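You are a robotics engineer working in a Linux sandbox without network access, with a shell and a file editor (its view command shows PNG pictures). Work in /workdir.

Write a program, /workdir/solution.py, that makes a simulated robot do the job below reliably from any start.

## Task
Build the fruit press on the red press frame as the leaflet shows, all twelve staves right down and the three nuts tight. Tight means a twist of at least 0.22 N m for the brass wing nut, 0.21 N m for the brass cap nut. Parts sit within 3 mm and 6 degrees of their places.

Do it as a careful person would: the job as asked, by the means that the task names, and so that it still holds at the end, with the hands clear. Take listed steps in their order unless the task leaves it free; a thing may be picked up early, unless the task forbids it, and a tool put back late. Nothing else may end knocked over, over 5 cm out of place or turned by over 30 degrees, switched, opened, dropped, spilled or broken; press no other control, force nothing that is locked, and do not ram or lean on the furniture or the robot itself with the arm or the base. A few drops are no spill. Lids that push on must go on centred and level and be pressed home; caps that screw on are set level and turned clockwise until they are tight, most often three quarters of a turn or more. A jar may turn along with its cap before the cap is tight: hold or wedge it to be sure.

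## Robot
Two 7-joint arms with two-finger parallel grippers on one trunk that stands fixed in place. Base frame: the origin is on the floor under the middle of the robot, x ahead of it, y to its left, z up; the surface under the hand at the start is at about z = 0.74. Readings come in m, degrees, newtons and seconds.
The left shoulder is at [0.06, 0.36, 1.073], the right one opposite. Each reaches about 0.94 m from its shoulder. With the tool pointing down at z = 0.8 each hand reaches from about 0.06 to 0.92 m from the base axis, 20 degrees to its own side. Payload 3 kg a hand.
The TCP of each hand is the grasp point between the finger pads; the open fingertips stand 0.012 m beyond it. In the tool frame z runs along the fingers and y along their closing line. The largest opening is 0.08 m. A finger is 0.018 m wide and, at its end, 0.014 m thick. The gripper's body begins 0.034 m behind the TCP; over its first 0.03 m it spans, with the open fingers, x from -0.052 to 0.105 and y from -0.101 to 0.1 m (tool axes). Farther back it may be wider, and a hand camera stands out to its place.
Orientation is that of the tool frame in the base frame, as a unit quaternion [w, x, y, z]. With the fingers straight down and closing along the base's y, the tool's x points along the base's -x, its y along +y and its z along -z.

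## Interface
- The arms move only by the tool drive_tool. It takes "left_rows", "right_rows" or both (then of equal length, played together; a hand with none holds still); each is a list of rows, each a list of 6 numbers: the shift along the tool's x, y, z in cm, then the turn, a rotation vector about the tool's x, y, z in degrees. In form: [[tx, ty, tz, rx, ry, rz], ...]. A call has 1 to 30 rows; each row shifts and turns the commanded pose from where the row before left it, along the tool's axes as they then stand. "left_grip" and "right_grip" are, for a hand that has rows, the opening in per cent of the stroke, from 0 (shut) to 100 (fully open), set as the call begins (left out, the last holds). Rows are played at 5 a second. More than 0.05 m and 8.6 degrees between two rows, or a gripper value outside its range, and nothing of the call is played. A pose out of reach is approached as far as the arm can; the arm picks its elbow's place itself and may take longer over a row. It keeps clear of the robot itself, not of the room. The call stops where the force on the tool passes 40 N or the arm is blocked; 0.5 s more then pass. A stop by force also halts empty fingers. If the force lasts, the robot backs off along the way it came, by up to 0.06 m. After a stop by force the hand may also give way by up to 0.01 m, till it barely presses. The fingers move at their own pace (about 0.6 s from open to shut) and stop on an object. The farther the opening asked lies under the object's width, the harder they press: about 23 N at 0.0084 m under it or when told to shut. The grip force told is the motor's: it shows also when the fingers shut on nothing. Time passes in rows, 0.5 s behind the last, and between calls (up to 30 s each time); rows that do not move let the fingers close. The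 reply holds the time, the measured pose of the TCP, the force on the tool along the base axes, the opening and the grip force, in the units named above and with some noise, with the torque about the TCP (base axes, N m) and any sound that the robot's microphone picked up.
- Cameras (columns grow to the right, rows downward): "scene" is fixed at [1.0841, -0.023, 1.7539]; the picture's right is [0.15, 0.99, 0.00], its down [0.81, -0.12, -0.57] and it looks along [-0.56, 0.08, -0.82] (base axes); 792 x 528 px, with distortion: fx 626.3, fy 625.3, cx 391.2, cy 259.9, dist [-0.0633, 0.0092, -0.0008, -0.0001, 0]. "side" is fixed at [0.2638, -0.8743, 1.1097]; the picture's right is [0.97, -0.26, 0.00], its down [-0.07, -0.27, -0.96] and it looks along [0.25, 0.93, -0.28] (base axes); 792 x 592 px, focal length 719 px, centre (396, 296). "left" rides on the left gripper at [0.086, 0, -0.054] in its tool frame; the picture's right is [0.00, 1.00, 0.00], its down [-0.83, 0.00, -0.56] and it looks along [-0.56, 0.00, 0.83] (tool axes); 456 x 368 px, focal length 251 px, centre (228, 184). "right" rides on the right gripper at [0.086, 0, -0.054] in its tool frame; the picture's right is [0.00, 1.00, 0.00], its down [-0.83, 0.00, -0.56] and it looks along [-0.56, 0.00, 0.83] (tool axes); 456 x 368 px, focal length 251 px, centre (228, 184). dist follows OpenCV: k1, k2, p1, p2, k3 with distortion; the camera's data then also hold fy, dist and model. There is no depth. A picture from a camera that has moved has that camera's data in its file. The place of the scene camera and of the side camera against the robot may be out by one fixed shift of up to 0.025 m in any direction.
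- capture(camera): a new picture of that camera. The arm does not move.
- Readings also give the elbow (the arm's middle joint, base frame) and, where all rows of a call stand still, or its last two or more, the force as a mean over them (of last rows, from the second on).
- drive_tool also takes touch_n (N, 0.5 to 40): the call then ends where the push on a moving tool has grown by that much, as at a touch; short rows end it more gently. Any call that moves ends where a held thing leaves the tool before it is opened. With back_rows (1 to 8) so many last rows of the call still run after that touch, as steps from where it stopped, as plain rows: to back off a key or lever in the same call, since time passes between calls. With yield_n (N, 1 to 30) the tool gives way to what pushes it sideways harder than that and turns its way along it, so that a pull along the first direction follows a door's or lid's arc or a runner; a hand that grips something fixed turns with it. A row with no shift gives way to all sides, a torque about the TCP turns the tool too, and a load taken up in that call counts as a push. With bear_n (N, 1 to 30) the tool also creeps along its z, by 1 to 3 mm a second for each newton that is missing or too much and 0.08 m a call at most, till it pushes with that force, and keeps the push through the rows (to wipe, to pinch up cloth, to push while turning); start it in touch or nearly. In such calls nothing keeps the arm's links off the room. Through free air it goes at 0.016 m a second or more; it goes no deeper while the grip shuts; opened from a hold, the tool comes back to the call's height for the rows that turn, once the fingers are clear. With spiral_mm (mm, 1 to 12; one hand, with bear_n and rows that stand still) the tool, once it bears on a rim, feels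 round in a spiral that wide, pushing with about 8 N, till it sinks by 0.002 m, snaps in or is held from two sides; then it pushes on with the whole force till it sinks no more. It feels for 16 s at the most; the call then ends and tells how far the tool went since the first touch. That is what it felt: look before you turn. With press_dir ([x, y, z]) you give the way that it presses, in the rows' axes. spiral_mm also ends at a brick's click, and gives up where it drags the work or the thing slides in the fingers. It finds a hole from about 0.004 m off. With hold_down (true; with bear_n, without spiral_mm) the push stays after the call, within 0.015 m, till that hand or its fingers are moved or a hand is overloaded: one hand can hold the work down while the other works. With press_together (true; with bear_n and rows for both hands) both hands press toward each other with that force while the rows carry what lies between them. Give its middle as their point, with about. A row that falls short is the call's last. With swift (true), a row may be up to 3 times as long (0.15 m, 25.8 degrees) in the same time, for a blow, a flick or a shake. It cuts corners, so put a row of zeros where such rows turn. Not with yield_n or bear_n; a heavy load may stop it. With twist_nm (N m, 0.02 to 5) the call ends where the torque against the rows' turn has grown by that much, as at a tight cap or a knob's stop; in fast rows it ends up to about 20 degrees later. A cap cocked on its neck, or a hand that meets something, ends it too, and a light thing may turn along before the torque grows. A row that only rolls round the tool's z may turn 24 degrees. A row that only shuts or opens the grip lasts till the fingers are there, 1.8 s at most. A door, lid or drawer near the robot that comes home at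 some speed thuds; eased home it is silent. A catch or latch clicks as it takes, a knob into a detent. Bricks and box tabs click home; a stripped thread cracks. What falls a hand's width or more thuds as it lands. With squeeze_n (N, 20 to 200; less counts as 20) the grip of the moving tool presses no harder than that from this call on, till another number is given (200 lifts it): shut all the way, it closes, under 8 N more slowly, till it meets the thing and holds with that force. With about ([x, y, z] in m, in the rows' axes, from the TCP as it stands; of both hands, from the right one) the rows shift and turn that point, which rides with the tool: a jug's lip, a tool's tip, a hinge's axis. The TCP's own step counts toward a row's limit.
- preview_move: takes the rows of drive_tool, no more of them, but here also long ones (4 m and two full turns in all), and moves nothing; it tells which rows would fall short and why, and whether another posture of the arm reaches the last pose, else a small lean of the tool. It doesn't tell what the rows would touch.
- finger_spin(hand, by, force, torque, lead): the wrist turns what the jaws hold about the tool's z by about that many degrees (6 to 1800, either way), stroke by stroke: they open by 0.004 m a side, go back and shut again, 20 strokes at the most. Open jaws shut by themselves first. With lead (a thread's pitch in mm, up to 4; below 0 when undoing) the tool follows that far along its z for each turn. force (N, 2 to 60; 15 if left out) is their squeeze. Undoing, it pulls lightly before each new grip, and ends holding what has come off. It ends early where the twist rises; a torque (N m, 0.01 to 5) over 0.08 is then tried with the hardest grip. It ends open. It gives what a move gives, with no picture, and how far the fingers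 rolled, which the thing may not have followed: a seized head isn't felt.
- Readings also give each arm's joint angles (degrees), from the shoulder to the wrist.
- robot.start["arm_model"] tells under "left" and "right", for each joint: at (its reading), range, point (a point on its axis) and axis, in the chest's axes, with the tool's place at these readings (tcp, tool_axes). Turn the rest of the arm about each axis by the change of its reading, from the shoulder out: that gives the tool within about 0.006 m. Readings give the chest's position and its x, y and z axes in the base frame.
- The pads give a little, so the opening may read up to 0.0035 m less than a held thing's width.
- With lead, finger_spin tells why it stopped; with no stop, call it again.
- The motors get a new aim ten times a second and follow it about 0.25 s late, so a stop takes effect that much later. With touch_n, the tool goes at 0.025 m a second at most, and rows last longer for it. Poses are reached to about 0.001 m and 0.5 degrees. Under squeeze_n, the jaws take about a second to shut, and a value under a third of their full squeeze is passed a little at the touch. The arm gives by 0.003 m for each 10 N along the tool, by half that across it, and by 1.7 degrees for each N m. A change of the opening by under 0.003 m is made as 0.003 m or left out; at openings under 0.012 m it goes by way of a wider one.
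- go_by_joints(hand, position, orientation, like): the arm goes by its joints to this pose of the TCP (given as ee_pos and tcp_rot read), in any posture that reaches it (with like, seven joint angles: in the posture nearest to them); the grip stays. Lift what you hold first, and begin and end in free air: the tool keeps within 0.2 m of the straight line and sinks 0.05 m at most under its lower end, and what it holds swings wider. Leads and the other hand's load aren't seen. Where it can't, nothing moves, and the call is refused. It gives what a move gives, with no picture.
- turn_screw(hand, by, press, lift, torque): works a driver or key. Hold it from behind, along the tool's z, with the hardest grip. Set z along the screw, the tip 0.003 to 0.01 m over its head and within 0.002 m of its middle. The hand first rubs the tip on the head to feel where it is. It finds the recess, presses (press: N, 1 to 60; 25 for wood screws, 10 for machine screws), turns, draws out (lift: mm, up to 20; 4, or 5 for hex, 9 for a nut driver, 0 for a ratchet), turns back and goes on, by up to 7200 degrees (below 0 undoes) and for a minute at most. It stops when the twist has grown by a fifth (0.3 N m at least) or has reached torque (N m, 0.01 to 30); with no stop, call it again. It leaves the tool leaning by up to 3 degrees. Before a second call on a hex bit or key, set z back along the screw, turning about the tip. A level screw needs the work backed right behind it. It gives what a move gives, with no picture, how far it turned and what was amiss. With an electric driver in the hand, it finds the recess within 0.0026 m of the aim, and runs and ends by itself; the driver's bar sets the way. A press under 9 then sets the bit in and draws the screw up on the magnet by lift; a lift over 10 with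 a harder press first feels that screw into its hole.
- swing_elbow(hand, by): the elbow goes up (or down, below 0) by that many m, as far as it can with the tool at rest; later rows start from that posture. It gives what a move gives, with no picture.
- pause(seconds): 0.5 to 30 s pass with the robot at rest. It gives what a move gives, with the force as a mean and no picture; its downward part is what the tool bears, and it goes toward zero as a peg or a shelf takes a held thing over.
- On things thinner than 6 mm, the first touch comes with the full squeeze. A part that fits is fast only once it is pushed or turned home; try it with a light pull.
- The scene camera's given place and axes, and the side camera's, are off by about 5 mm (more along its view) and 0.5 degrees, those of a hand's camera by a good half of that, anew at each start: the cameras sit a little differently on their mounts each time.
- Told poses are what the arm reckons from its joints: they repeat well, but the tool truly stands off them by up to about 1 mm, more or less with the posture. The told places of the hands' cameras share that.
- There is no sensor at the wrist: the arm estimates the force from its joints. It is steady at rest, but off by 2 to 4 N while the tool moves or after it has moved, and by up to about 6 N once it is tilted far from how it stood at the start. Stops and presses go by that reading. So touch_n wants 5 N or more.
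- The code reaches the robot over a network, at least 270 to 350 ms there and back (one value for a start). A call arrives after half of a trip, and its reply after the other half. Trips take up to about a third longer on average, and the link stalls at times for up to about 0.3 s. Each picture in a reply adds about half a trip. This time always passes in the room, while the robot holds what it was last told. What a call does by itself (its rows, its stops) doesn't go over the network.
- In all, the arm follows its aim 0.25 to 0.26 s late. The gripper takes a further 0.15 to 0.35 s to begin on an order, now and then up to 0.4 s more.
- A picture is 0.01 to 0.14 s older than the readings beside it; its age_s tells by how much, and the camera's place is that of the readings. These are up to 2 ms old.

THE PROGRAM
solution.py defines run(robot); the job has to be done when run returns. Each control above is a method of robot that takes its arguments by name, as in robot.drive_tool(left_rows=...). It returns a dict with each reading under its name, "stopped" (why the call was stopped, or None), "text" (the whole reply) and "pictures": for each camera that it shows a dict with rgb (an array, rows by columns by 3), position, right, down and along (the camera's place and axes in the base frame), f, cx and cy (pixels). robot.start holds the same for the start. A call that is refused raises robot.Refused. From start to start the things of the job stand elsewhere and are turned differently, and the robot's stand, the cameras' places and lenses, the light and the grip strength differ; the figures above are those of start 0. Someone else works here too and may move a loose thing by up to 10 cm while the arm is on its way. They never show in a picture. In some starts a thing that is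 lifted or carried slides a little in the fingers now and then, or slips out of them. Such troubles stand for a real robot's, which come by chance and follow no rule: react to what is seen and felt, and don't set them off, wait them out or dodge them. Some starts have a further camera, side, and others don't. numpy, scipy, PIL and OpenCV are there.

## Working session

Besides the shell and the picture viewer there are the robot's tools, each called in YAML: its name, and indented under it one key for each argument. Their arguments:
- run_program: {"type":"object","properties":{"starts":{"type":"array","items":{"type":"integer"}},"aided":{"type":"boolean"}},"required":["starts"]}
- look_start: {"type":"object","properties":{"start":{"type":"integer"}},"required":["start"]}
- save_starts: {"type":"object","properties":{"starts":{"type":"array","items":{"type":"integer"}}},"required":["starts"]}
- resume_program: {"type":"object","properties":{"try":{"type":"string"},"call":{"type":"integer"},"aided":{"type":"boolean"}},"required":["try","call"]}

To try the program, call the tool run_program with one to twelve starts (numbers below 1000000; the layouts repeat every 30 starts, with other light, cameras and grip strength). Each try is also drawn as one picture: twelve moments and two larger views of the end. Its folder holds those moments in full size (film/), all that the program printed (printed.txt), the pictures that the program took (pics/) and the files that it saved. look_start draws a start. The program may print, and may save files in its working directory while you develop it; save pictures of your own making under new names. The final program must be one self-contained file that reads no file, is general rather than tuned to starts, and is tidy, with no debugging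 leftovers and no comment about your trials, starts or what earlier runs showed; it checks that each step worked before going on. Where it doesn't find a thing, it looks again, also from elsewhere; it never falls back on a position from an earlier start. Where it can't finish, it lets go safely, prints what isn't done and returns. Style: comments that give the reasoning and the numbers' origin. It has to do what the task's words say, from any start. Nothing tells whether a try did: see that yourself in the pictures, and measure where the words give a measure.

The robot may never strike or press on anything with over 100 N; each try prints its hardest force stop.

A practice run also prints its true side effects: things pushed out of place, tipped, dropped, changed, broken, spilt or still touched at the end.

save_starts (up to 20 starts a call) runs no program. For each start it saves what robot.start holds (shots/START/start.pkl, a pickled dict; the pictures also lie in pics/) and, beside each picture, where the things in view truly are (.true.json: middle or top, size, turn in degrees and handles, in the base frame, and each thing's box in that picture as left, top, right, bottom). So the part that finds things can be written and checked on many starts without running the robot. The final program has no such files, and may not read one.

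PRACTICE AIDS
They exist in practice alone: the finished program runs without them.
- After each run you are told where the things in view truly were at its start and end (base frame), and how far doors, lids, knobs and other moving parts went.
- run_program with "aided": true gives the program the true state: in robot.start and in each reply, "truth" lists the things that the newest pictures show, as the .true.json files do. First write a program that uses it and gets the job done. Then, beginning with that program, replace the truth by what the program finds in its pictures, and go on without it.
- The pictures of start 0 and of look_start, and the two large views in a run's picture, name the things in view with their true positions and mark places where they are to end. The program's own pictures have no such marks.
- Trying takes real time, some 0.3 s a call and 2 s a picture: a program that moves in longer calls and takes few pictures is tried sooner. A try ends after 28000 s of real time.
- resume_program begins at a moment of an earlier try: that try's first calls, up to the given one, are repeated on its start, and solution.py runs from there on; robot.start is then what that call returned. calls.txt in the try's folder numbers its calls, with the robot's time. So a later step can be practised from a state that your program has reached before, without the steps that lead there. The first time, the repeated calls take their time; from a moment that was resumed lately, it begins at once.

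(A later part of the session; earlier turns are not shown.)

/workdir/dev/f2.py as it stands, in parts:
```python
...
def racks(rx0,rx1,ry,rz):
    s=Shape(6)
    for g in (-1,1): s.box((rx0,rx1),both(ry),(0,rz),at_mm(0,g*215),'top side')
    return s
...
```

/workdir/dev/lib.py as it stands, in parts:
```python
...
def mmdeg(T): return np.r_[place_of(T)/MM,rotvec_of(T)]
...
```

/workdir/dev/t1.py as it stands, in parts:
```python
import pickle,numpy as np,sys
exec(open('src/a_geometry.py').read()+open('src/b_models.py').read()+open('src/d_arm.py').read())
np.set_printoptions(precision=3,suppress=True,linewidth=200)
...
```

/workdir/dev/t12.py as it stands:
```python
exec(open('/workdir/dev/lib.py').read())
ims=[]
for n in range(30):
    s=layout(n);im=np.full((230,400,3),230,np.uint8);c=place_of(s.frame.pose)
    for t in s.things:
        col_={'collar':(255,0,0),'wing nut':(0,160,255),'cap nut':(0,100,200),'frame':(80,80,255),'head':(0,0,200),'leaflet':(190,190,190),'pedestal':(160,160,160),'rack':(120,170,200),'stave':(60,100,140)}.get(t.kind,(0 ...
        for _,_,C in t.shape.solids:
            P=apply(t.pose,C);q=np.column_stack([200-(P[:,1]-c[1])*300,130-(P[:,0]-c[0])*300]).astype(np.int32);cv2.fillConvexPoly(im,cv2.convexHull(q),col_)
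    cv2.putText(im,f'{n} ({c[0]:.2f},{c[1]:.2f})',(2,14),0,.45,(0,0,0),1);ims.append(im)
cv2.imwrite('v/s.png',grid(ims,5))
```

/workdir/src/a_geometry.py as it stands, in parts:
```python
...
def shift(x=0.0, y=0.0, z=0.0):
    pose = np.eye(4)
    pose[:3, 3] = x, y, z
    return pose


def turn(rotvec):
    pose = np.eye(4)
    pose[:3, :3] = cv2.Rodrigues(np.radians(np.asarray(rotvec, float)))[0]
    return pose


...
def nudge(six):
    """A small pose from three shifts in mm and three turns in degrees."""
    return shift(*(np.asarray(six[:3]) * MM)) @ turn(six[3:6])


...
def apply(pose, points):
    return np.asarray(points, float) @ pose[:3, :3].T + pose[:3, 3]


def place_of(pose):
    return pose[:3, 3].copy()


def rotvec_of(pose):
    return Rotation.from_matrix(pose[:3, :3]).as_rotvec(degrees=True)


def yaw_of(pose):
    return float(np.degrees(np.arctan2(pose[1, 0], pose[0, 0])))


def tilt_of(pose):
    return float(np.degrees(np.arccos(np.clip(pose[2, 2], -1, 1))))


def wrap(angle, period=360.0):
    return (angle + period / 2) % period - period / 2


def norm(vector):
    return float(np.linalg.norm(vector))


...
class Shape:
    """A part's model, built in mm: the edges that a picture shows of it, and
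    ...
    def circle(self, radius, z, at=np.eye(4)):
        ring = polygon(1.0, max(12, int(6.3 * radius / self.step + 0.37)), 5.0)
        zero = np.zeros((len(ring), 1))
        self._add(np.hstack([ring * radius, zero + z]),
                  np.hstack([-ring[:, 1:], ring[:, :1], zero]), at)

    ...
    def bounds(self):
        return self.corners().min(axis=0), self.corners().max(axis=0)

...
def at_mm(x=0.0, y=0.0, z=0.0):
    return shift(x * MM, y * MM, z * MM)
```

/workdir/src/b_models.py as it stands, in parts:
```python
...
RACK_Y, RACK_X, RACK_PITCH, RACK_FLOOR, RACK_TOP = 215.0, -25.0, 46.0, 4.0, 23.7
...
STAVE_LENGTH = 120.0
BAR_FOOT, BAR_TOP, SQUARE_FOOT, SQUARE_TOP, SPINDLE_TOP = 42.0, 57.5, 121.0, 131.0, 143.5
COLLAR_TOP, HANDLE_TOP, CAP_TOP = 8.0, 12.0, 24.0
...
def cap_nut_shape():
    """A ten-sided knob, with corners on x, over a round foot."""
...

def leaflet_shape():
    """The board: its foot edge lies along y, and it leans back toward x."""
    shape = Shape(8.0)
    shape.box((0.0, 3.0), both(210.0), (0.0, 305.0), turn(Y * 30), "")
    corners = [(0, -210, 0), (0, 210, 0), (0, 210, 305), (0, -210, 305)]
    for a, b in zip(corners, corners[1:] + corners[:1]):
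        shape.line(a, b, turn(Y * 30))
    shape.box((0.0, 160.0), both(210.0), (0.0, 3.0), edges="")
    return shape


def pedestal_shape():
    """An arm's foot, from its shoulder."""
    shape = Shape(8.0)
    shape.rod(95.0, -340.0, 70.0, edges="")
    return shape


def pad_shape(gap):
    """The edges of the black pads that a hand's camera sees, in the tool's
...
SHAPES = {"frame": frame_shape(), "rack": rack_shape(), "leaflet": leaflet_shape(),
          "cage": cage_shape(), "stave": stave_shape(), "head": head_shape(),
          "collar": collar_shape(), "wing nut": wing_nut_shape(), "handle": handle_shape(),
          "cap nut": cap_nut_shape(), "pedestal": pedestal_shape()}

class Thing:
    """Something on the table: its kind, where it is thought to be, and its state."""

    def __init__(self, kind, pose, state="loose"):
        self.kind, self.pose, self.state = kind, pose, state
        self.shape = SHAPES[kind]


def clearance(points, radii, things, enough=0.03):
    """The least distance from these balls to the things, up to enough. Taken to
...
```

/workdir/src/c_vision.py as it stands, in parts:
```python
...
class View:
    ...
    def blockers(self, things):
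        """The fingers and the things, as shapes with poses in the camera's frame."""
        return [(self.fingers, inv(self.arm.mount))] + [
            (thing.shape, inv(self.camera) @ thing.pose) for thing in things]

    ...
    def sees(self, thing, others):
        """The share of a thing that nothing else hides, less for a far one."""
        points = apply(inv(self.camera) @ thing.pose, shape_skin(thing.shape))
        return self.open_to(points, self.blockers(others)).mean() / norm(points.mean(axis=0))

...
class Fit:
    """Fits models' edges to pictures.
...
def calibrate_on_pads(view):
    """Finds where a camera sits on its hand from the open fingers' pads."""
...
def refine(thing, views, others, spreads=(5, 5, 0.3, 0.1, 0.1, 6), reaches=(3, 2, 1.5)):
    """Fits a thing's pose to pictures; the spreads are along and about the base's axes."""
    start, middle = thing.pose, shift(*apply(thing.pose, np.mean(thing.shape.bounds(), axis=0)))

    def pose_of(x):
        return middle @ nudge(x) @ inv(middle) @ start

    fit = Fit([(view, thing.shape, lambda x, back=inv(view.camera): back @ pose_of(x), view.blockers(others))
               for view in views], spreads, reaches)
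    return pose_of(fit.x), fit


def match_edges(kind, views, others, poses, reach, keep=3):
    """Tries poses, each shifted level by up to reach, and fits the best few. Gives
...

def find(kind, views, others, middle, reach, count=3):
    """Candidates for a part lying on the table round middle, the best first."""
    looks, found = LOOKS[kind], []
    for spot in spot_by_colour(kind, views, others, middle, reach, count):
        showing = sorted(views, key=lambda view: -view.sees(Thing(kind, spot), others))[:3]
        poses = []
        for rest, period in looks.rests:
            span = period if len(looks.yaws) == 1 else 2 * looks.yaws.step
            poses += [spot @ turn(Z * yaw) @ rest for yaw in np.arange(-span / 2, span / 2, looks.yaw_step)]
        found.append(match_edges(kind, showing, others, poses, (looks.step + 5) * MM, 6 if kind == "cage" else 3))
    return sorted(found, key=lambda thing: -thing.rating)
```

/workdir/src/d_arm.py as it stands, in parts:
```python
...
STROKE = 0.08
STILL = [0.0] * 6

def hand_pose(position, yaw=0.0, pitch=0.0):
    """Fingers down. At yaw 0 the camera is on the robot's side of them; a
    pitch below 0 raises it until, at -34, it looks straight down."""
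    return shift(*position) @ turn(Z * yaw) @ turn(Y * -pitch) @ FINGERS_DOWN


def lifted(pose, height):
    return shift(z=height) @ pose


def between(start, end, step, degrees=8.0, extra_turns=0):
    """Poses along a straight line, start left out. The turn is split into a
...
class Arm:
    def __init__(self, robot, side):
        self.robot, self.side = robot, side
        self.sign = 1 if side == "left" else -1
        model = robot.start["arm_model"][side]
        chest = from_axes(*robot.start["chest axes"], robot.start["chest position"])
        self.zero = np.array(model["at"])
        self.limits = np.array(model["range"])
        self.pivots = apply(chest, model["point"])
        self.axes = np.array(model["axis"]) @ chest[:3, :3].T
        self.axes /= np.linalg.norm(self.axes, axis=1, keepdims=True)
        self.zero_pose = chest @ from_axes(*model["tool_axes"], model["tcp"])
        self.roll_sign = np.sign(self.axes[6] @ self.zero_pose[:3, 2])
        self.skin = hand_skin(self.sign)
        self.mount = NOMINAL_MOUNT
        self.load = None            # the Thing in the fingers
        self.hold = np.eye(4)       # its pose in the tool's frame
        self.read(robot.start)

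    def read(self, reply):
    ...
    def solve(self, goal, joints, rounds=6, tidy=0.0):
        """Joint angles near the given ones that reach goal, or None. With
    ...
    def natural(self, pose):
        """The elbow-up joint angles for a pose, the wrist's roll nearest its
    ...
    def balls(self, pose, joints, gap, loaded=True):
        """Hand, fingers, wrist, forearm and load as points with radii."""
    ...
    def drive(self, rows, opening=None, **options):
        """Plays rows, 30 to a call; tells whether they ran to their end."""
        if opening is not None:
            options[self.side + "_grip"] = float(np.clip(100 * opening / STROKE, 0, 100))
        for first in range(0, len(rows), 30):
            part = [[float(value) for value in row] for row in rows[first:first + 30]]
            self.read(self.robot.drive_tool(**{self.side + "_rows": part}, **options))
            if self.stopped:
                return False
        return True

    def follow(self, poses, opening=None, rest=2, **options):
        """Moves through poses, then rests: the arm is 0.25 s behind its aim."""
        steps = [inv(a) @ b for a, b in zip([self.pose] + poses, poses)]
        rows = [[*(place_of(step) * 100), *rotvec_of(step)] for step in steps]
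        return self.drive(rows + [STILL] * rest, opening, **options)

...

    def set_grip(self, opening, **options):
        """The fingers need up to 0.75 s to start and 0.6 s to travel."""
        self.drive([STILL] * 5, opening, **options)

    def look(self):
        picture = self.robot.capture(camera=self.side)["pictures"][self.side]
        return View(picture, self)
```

View /workdir/v/s.png

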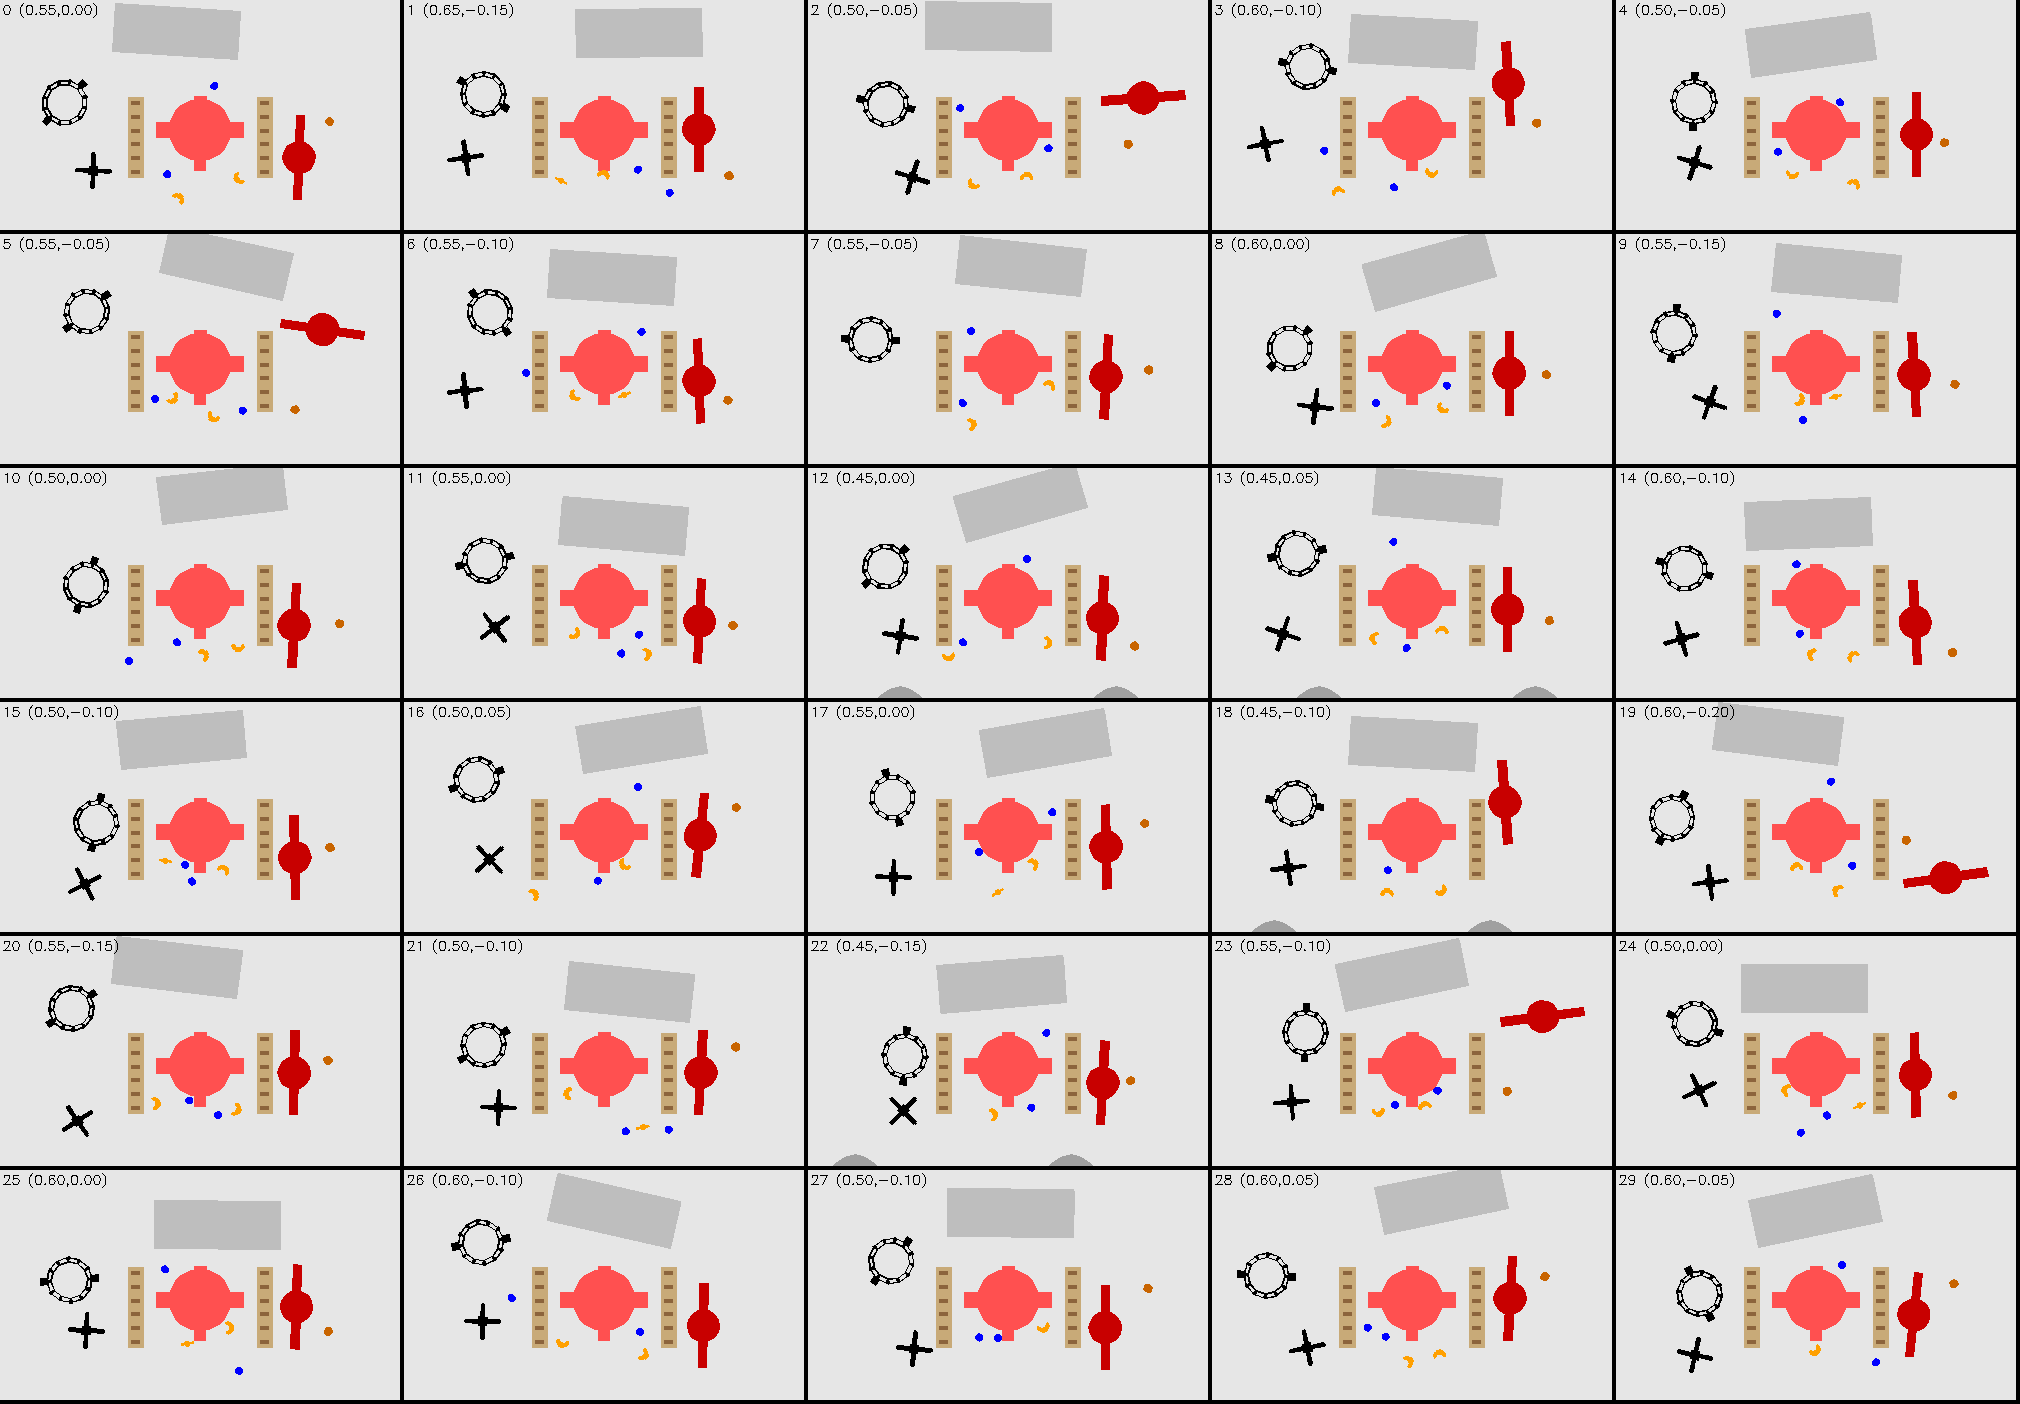

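```bash
cd /workdir; cp -r src dev/src_ctx3; python - <<'E'
import re
p='src/b_models.py';s=open(p).read()
s=s.replace("42.0, 57.5, 121.0, 131.0, 143.5","42.0, 57.5, 122.0, 131.0, 143.5")
s=s.replace('''def leaflet_shape():''','''def stud_shape():
    """The end of any of the three threaded studs, from its tip."""
    shape = Shape(1.0)
    shape.circle(3.0, 0.0)
    shape.rod(3.6, -16.0, -1.5, edges="side")
    return shape


def leaflet_shape():''')
s=s.replace('''"cap nut": cap_nut_shape(), "pedestal": pedestal_shape()}''','''"cap nut": cap_nut_shape(), "stud": stud_shape(), "pedestal": pedestal_shape()}''')
s=s.replace('''    """Something on the table: its kind, where it is thought to be, and its state."""

    def __init__(self, kind, pose, state="loose"):
        self.kind, self.pose, self.state = kind, pose, state
        self.shape = SHAPES[kind]
''','''    """Something on the table. Its state is "fixed", or for a part "loose", then
    "started" (a nut on its thread) and "built in"."""

    def __init__(self, kind, pose, state="loose"):
        self.kind, self.pose, self.state = kind, pose, state
        self.shape = SHAPES[kind]
        self.seat = None        # where a part belongs
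        self.home = pose        # where it was last taken from
        self.rating = 0.0       # how well it matched when it was seen

    @property
    def middle(self):
        return apply(self.pose, np.mean(self.shape.bounds(), axis=0))

    @property
    def upright(self):
        return tilt_of(self.pose) < 20.0
''')
open(p,'w').write(s)
p='src/c_vision.py';s=open(p).read()
s=s.replace("start, middle = thing.pose, shift(*apply(thing.pose, np.mean(thing.shape.bounds(), axis=0)))","start, middle = thing.pose, shift(*thing.middle)")
s=s.replace('''def find(kind, views, others, middle, reach, count=3):''','''def best_views(thing, views, others):
    return sorted(views, key=lambda view: -view.sees(thing, others))[:3]


def recognise(thing, views, others, reach=0.01):
    """A thing as the pictures show it, within reach and 8 degrees of its pose."""
    middle = shift(*thing.middle)
    poses = [middle @ turn(Z * yaw) @ inv(middle) @ thing.pose
             for yaw in ((0,) if thing.kind == "collar" else (-8, -4, 0, 4, 8))]
    return match_edges(thing.kind, best_views(thing, views, others), others, poses, reach, 2)


def find(kind, views, others, middle, reach, count=3):''')
s=s.replace("showing = sorted(views, key=lambda view: -view.sees(Thing(kind, spot), others))[:3]","showing = best_views(Thing(kind, spot), views, others)")
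open(p,'w').write(s)
p='src/d_arm.py';s=open(p).read()
s=s.replace('''def hand_pose(position''','''class Trouble(Exception):
    """A step did not work out."""


def hand_pose(position''')
s=s.replace('''        self.hold = np.eye(4)       # its pose in the tool's frame
''','''        self.hold = np.eye(4)       # its pose in the tool's frame
        self.held_gap = 0.0         # the opening with which it was taken
''')
s=s.replace('''            self.read(self.robot.drive_tool(**{self.side + "_rows": part}, **options))
            if self.stopped:
''','''            try:
                self.read(self.robot.drive_tool(**{self.side + "_rows": part}, **options))
            except self.robot.Refused as refusal:
                raise Trouble(f"a move was refused: {refusal}") from refusal
            if self.load and self.gap < self.held_gap / 3:
                lost, self.load = self.load, None
                raise Trouble(f"the {lost.kind} slipped out of the {self.side} hand")
            if self.stopped:
''')
s=s.replace('''    def set_grip(self''','''    def roll_room(self, way=1):
        """How far the wrist can still roll clockwise, seen from above (or, with -1, back)."""
        return abs(self.limits[6, int(way * self.roll_sign > 0)] - self.joints[6]) - 14.0

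    def roll(self, degrees, step=20.0, **options):
        """Rolls about the fingers' axis, and tells how far it really went."""
        count = max(1, int(np.ceil(abs(degrees) / step)))
        pose, wrist = self.pose, self.joints[6]
        self.drive([[0, 0, 0, 0, 0, degrees / count]] * count + [STILL] * 2, **options)
        rough = self.roll_sign * (self.joints[6] - wrist)
        return rough + wrap(yaw_of(inv(pose) @ self.pose) - rough)

    def set_grip(self''')
open(p,'w').write(s)
E
cat > src/e_bench.py <<'E'


# --------------------------------------------------------------------------
# The bench: what stands where, and how a hand gets about among it.
# --------------------------------------------------------------------------

TABLE = 0.74
# A part that is really there rates 0.55 to 0.85, and mere clutter under 0.4.
RATING_FOUND = 0.48
# Large parts first: once known, they can't be taken for small ones.
LOOSE_PARTS = ("head", "cage", "handle", "cap nut", "wing nut", "wing nut", "collar", "collar")


class Bench:
    def __init__(self, robot):
        self.robot = robot
        self.arms = [Arm(robot, "left"), Arm(robot, "right")]
        self.things = [Thing("pedestal", shift(0.06, arm.sign * 0.36, 1.073), "fixed") for arm in self.arms]
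        self.frame = None
        self.table = TABLE
        self.active = None

    def others(self, *left_out):
        return [thing for thing in self.things if thing not in left_out]

    def all_of(self, kind, state=None):
        return [thing for thing in self.things if thing.kind == kind and state in (None, thing.state)]

    def arm_at(self, place):
        """The arm on whose side a place lies."""
        return self.arms[int(place[1] < 0)]

    # ---- getting about

    def route(self, arm, goal, gap):
        """Poses up, across and down to goal, or None. The way across is the lowest
        one that stays 15 mm off everything, which covers the arm's lag. A long
        way also clears the tallest loose part, wherever that may stand by now."""
        target = arm.natural(goal)
        if target is None:
            return None
        things, step = self.others(arm.load), 0.03 if arm.load else 0.042
        lowest = min(arm.pose[2, 3], goal[2, 3])
        if norm((place_of(goal) - place_of(arm.pose))[:2]) > 0.12:
            hanging = arm.pose[2, 3] - arm.balls(arm.pose, arm.joints, gap)[0][:, 2].min()
            lowest = max(lowest, self.table + SPINDLE_TOP * MM + 0.015 + hanging)
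        for height in lowest + np.arange(0.0, 0.4, 0.02):
            up, over = (lifted(pose, max(0.0, height - pose[2, 3])) for pose in (arm.pose, goal))
            start = joints = arm.solve(up, arm.joints, 12)
            for pose in between(up, over, 0.1, 20.0):
                joints = None if joints is None else arm.solve(pose, joints, 8)
            if joints is None:
                continue
            # Of the ways round, take the one that the wrist's last joint has room for.
            turns, joints = round(arm.roll_sign * (target[6] - joints[6]) / 360), start
            for pose in between(up, over, 0.02, 8.0, turns):
                joints = arm.solve(pose, joints)
                if joints is None or clearance(*arm.balls(pose, joints, gap), things, 0.015) < 0.015:
                    break
            else:
                # A row at rest at each corner keeps the lagging arm from cutting it.
                rise = between(arm.pose, up, step) + [up] if height > arm.pose[2, 3] + MM else []
                sink = [over] + between(over, goal, 0.025) if height > goal[2, 3] + MM else []
                return rise + between(up, over, step, 8.0, turns) + sink
        return None

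    def travel(self, arm, goal, opening=None):
        """Takes a hand through free air to goal; the other one makes room first."""
        if self.active is not arm:
            self.park(self.arms[arm is self.arms[0]])
            self.active = arm
        self.fly(arm, goal, opening)

    def fly(self, arm, goal, opening=None):
        poses = self.route(arm, goal, max(arm.gap, opening or 0.0))
        if poses is None:
            raise Trouble(f"the {arm.side} hand has no free way")
        if not arm.follow(poses, opening):
            raise Trouble(f"the {arm.side} hand was stopped on its way: {arm.stopped}")
        miss = inv(goal) @ arm.pose
        if norm(place_of(miss)) > 0.008 or norm(rotvec_of(miss)) > 3.0:
            raise Trouble(f"the {arm.side} hand fell short of its goal")

    def park(self, arm):
        rest = hand_pose((0.42, arm.sign * 0.58, self.table + 0.41))
        if norm(place_of(rest) - place_of(arm.pose)) > 0.02:
            self.fly(arm, rest)

    # ---- looking

    def look_at(self, arm, target, distance, yaw, pitch):
        """A picture with target in its middle, or None if the hand can't get there.
        The yaw counts from the arm's own side."""
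        pose = hand_pose((0, 0, 0), arm.sign * yaw, pitch)
        pose = shift(*(target - apply(pose @ arm.mount, Z * distance))) @ pose
        joints = arm.natural(pose)
        if (joints is None or clearance(*arm.balls(pose, joints, STROKE), self.things) < 0.02
                or self.route(arm, pose, STROKE) is None):
            return None
        self.travel(arm, pose, STROKE)
        return arm.look()

    def look_round(self, arm):
        """Pictures of the arm's own side of the table, then of the frame from round
        about: seen from several sides, it shows how the camera sits on the hand."""
        views = [self.look_at(arm, apply(self.frame.pose, (x, arm.sign * y, 0.02)), *stance)
                 for x, y, *stance in ((0, 0.4, 0.45, 0, -25), (-0.05, 0, 0.42, 0, -25),
                                       (0, 0, 0.42, -45, 0), (0, 0, 0.42, -100, -5))]
        return [view for view in views if view]

    def survey(self):
        """Finds the frame, calibrates both hand cameras on it and finds all parts."""
        self.things, self.frame, views = self.all_of("pedestal"), None, []
        for arm in self.arms:
            views += [self.first_look(arm), *self.look_round(arm)]
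        self.calibrate(views)
        middle = place_of(self.frame.pose)
        for leaflet in find("leaflet", views, self.things, middle + 0.3 * X, 0.25, 1):
            if leaflet.rating > RATING_FOUND:
                self.things.append(Thing("leaflet", leaflet.pose, "fixed"))
        missing = []
        for kind in LOOSE_PARTS:
            found = find(kind, views, self.things, middle, 0.75, 1 if kind in ("head", "cage") else 3)
            say('survey', kind, [(np.round((thing.middle - middle)[:2] / MM), round(thing.rating, 2)) for thing in found], found and found[0].upright)  #DEV
            if found and found[0].rating > RATING_FOUND:
                self.things.append(found[0])
            else:
                missing.append(Thing(kind, self.frame.pose))
        for thing in missing:
            self.search(thing)
            self.things.append(thing)

    def first_look(self, arm):
        for y in (0.1, -0.1, 0.3):
            view = self.look_at(arm, np.array([0.5, arm.sign * y, TABLE]), 0.52, 0, -25)
            if view is None or calibrate_on_pads(view) < 0.55:
                continue
            if self.frame is None:
                found = find("frame", [view], self.things, np.array([0.55, 0, TABLE]), 0.45, 1)
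                if not found or found[0].edges < 0.55:
                    continue
                self.frame = Thing("frame", found[0].pose, "fixed")
                self.things.append(self.frame)
                self.add_racks()
            return view
        raise Trouble("the press frame was not found")

    def add_racks(self):
        for side in (1, -1):
            rack = Thing("rack", self.frame.pose @ at_mm(RACK_X, side * RACK_Y), "fixed")
            self.things.append(rack)
            self.things += [Thing("stave", rack.pose @ at_mm((k - 2.5) * RACK_PITCH, 0, RACK_FLOOR))
                            for k in range(6)]

    def calibrate(self, views):
        """One fit of both mounts and of the frame with its racks. Each picture may
        also be off by itself, as the told poses are."""
        rig = [thing for thing in self.things if thing.kind in ("frame", "rack", "stave")]
        for reaches in ((5, 3), (3, 2, 1.5)):
            mounts, frame = [arm.mount for arm in self.arms], self.frame.pose

            def mount(x, view):
                k = self.arms.index(view.arm)
                return mounts[k] @ nudge(x[6 * k:6 * k + 6])

            def move(x):
                return frame @ nudge([*x[12:15], 0, 0, x[15]]) @ inv(frame)

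            def seen(x, k, thing):
                camera = at_mm(*x[16 + 3 * k:19 + 3 * k]) @ views[k].tool @ mount(x, views[k])
                return inv(camera) @ move(x) @ thing.pose

            sights = [(view, thing.shape, functools.partial(seen, k=k, thing=thing), view.blockers(self.others(thing)))
                      for k, view in enumerate(views) for thing in rig if thing.kind != "stave"]
            sights += [(view, pad_shape(view.gap), lambda x, view=view: inv(mount(x, view)), [])
                       for view in {view.arm: view for view in views[::-1]}.values()]
            fit = Fit(sights, [2, 2, 2, 0.5, 0.5, 0.5] * 2 + [5, 5, 3, 1] + [0.4] * 3 * len(views), reaches)
            for view in {view.arm: view for view in views}.values():
                view.arm.mount = mount(fit.x, view)
            for thing in rig:
                thing.pose = move(fit.x) @ thing.pose
        self.table = self.frame.pose[2, 3]
        say('calibrated', place_of(self.frame.pose) / MM, round(yaw_of(self.frame.pose), 2), round(fit.match, 2), len(views))  #DEV
        if fit.match < 0.55:
            raise Trouble("the cameras could not be calibrated on the frame")

    def spot(self, thing, views, reach):
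        """Updates a loose thing's pose if the pictures show it within reach of
        where it was; tells whether they do."""
        others = self.others(thing)
        seen = [recognise(thing, views, others)] if thing.pose[2, 3] < self.table + 0.02 else []
        # A poor match may be only a part of the thing, or a nut that lies otherwise.
        if not seen or seen[0].rating < 0.6 or thing.kind == "wing nut":
            seen += find(thing.kind, views, others, np.array([*thing.middle[:2], self.table]), reach, 2)
        best = max(seen, key=lambda candidate: candidate.rating, default=None)
        say('spot', thing.kind, [round(candidate.rating, 2) for candidate in seen], best and mmdeg(inv(thing.pose) @ best.pose))  #DEV
        if best is None or best.rating < RATING_FOUND:
            return False
        thing.pose = best.pose
        return True

    def search(self, thing):
        """Looks for a thing that is not where it was: round that place first, then
        all over the table, and low enough to see in under the tray."""
        places = [np.array([*thing.middle[:2], self.table])]
        places += [apply(self.frame.pose, (x, y, 0)) for y in (0.08, 0.42, -0.08, -0.42) for x in (-0.14, 0.14)]
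        for place in places:
            arm = self.arm_at(place)
            views = [self.look_at(arm, place, *stance) for stance in ((0.36, 0, -25), (0.4, -50, 5), (0.36, -110, -15))]
            views = [view for view in views if view]
            if views and self.spot(thing, views, 0.15 + norm(place - thing.middle)):
                return
        raise Trouble(f"the {thing.kind} was not found")

    def review(self):
        """Checks where all loose things are, as someone may have moved one."""
        views = [view for arm in self.arms for view in self.look_round(arm)]
        for thing in self.things:
            if thing.state == "loose" and views:
                self.spot(thing, views, 0.3)
E
```

```text
(no output)
```

```bash
cd /workdir; wc -l src/*.py; grep -n "class Trouble\|def roll\|def recognise\|def stud_shape\|def review\|def middle" src/*.py
```

```text
  218 src/a_geometry.py
  267 src/b_models.py
  346 src/c_vision.py
  189 src/d_arm.py
  220 src/e_bench.py
  161 src/f_hands.py
   83 src/g_press.py
 1484 total
src/b_models.py:137:def stud_shape():
src/b_models.py:245:    def middle(self):
src/c_vision.py:328:def recognise(thing, views, others, reach=0.01):
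src/d_arm.py:14:class Trouble(Exception):
src/d_arm.py:171:    def roll_room(self, way=1):
src/d_arm.py:175:    def roll(self, degrees, step=20.0, **options):
src/e_bench.py:215:    def review(self):
```

```bash
cd /workdir; for r in 016 017 019; do echo == $r; grep -E "turn|step" runs/${r}_start10/say.txt | sed -E 's/.*(turn|step) *([-0-9.]*).*q7 ([-0-9.]+).* T \[?([^g]*)gap ([0-9.]+).*/\1 \2 \3 \4/' | awk '{printf "%s|", $0} END{print ""}' | cut -c1-1700; done; grep -h "hold" runs/009*/say.txt runs/012*/say.txt runs/01[789]*/say.txt | sed -E 's/.*hold ([a-z ]+)\[.*match ([0-9.]+) n ([0-9]+).*/\1\2 \3/' | tr '\n' ';'
```

```text
== 016
turn  110.1 0.18 |turn  110.0 -0.09 |turn  110.5 0.11 |turn  110.0 0.07 |turn  109.9 0.23 |turn  90.8 0.15 |[281 730s] turned 1053.0 T [0.15 0.15 0.15 0.15]|step  93.6 0.12 |step  96.7 -0.09 |step  99.7 0.04 |step  102.7 0.1 |step  105.9 -0.05 |step  108.6 0.08 |step  111.7 0.19 |step  114.8 0.14 |
== 017
turn 6.91 110.5 0.19 |turn 6.28 110.2 0.18 |turn 5.65 110.1 0.2 |turn 5.02 110.6 0.11 |turn 4.40 110.3 0.19 |turn 3.77 109.8 0.15 |turn 3.15 110.1 0.04 |turn 2.52 110.3 0.11 |turn 1.90 109.8 0.13 |turn 1.28 109.6 0.03 |step 1.22 -55.3 -0.09 |step 1.17 -40.2 0.27 |step 1.12 -25.0 0.1 |step 1.07 -9.8 -0.04 |step 1.02 4.9 0.1 |step 0.96 20.2 0.16 |step 0.91 34.9 0.29 |step 0.86 49.8 0.03 |step 0.81 65.1 0.01 |step 0.75 80.0 0.11 |step 0.70 95.0 0.19 |step 0.65 110.1 0.11 |step 0.60 -55.2 0.07 |step 0.55 -40.2 0.13 |step 0.49 -25.0 0.0 |step 0.44 -9.9 0.05 |step 0.39 4.8 0.09 |step 0.34 19.8 0.16 |step 0.29 34.7 0.24 |step 0.23 49.9 0.18 |step 0.18 64.8 0.2 |step 0.13 80.1 0.11 |step 0.08 95.2 0.25 |step 0.03 109.9 -0.02 |step -0.02 -55.5 0.23 |step -0.08 -40.3 0.0 |step -0.13 -25.9 0.23 |step -0.18 -11.0 0.43 |step -0.19 -7.3 0.38 |step -0.21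 -3.5 0.54 |step -0.22 0.7 0.75 |step -0.23 4.4 0.77 |step -0.25 8.3 0.77 |step -0.26 12.1 0.75 |step -0.27 16.2 0.9 |step -0.29 19.9 1.09 |step -0.30 23.4 1.2 |step -0.31 27.8 1.09 |step -0.33 31.3 1.31 |step -0.34 35.0 1.31 |step -0.35 39.0 1.44 |step -0.37 43.0 1.46 |step -0.38 46.9 1.66 |step -0.39 50.9 1.61 |
== 019
turn 7.16 107.6 0.34 |turn 6.16 106.8 0.13 |turn 5.17 106.8 0.1 |turn 4.17 107.1 -0.03 |turn 3.18 107.1 0.11 |turn 2.18 106.9 0.14 |turn 1.18 106.6 0.14 |turn 0.19 106.9 0.3 |step 0.10 -154.9 0.2 |step 0.02 -130.4 0.61 |step 0.00 -126.3 0.67 |step -0.01 -122.2 0.33 |step -0.03 -118.3 0.45 |step -0.04 -114.4 0.44 |step -0.05 -110.6 0.69 |step -0.07 -106.5 0.48 |step -0.08 -102.4 0.32 |step -0.09 -98.6 0.33 |step -0.11 -94.4 0.26 |step -0.12 -90.9 0.53 |step -0.14 -86.6 0.59 |step -0.15 -82.3 0.51 |step -0.16 -78.6 0.33 |step -0.18 -74.7 0.47 |step -0.19 -70.8 0.31 |step -0.20 -66.9 0.41 |step -0.22 -62.6 0.51 |step -0.23 -58.6 0.44 |step -0.25 -54.8 0.36 |step -0.26 -51.0 0.51 |step -0.27 -46.9 0.48 |step -0.29 -42.9 0.5 |step -0.30 -38.8 0.66 |step -0.31 -35.1 0.57 |step -0.33 -31.4 0.59 |step -0.34 -27.1 0.54 |step -0.36 -22.9 0.49 |step -0.37 -19.1 0.44 |step -0.38 -15.0 0.5 |step -0.40 -11.3 0.66 |
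head 0.88 370;collar 0.80 65;collar 0.97 62;wing nut 0.75 162;wing nut 0.73 158;wing nut 0.77 127;wing nut 0.76 129;wing nut 0.67 130;handle 0.73 159;cap nut 0.77 76;handle 0.76 160;cap nut 0.86 77;grep: runs/009*/say.txt: No such file or directory
```

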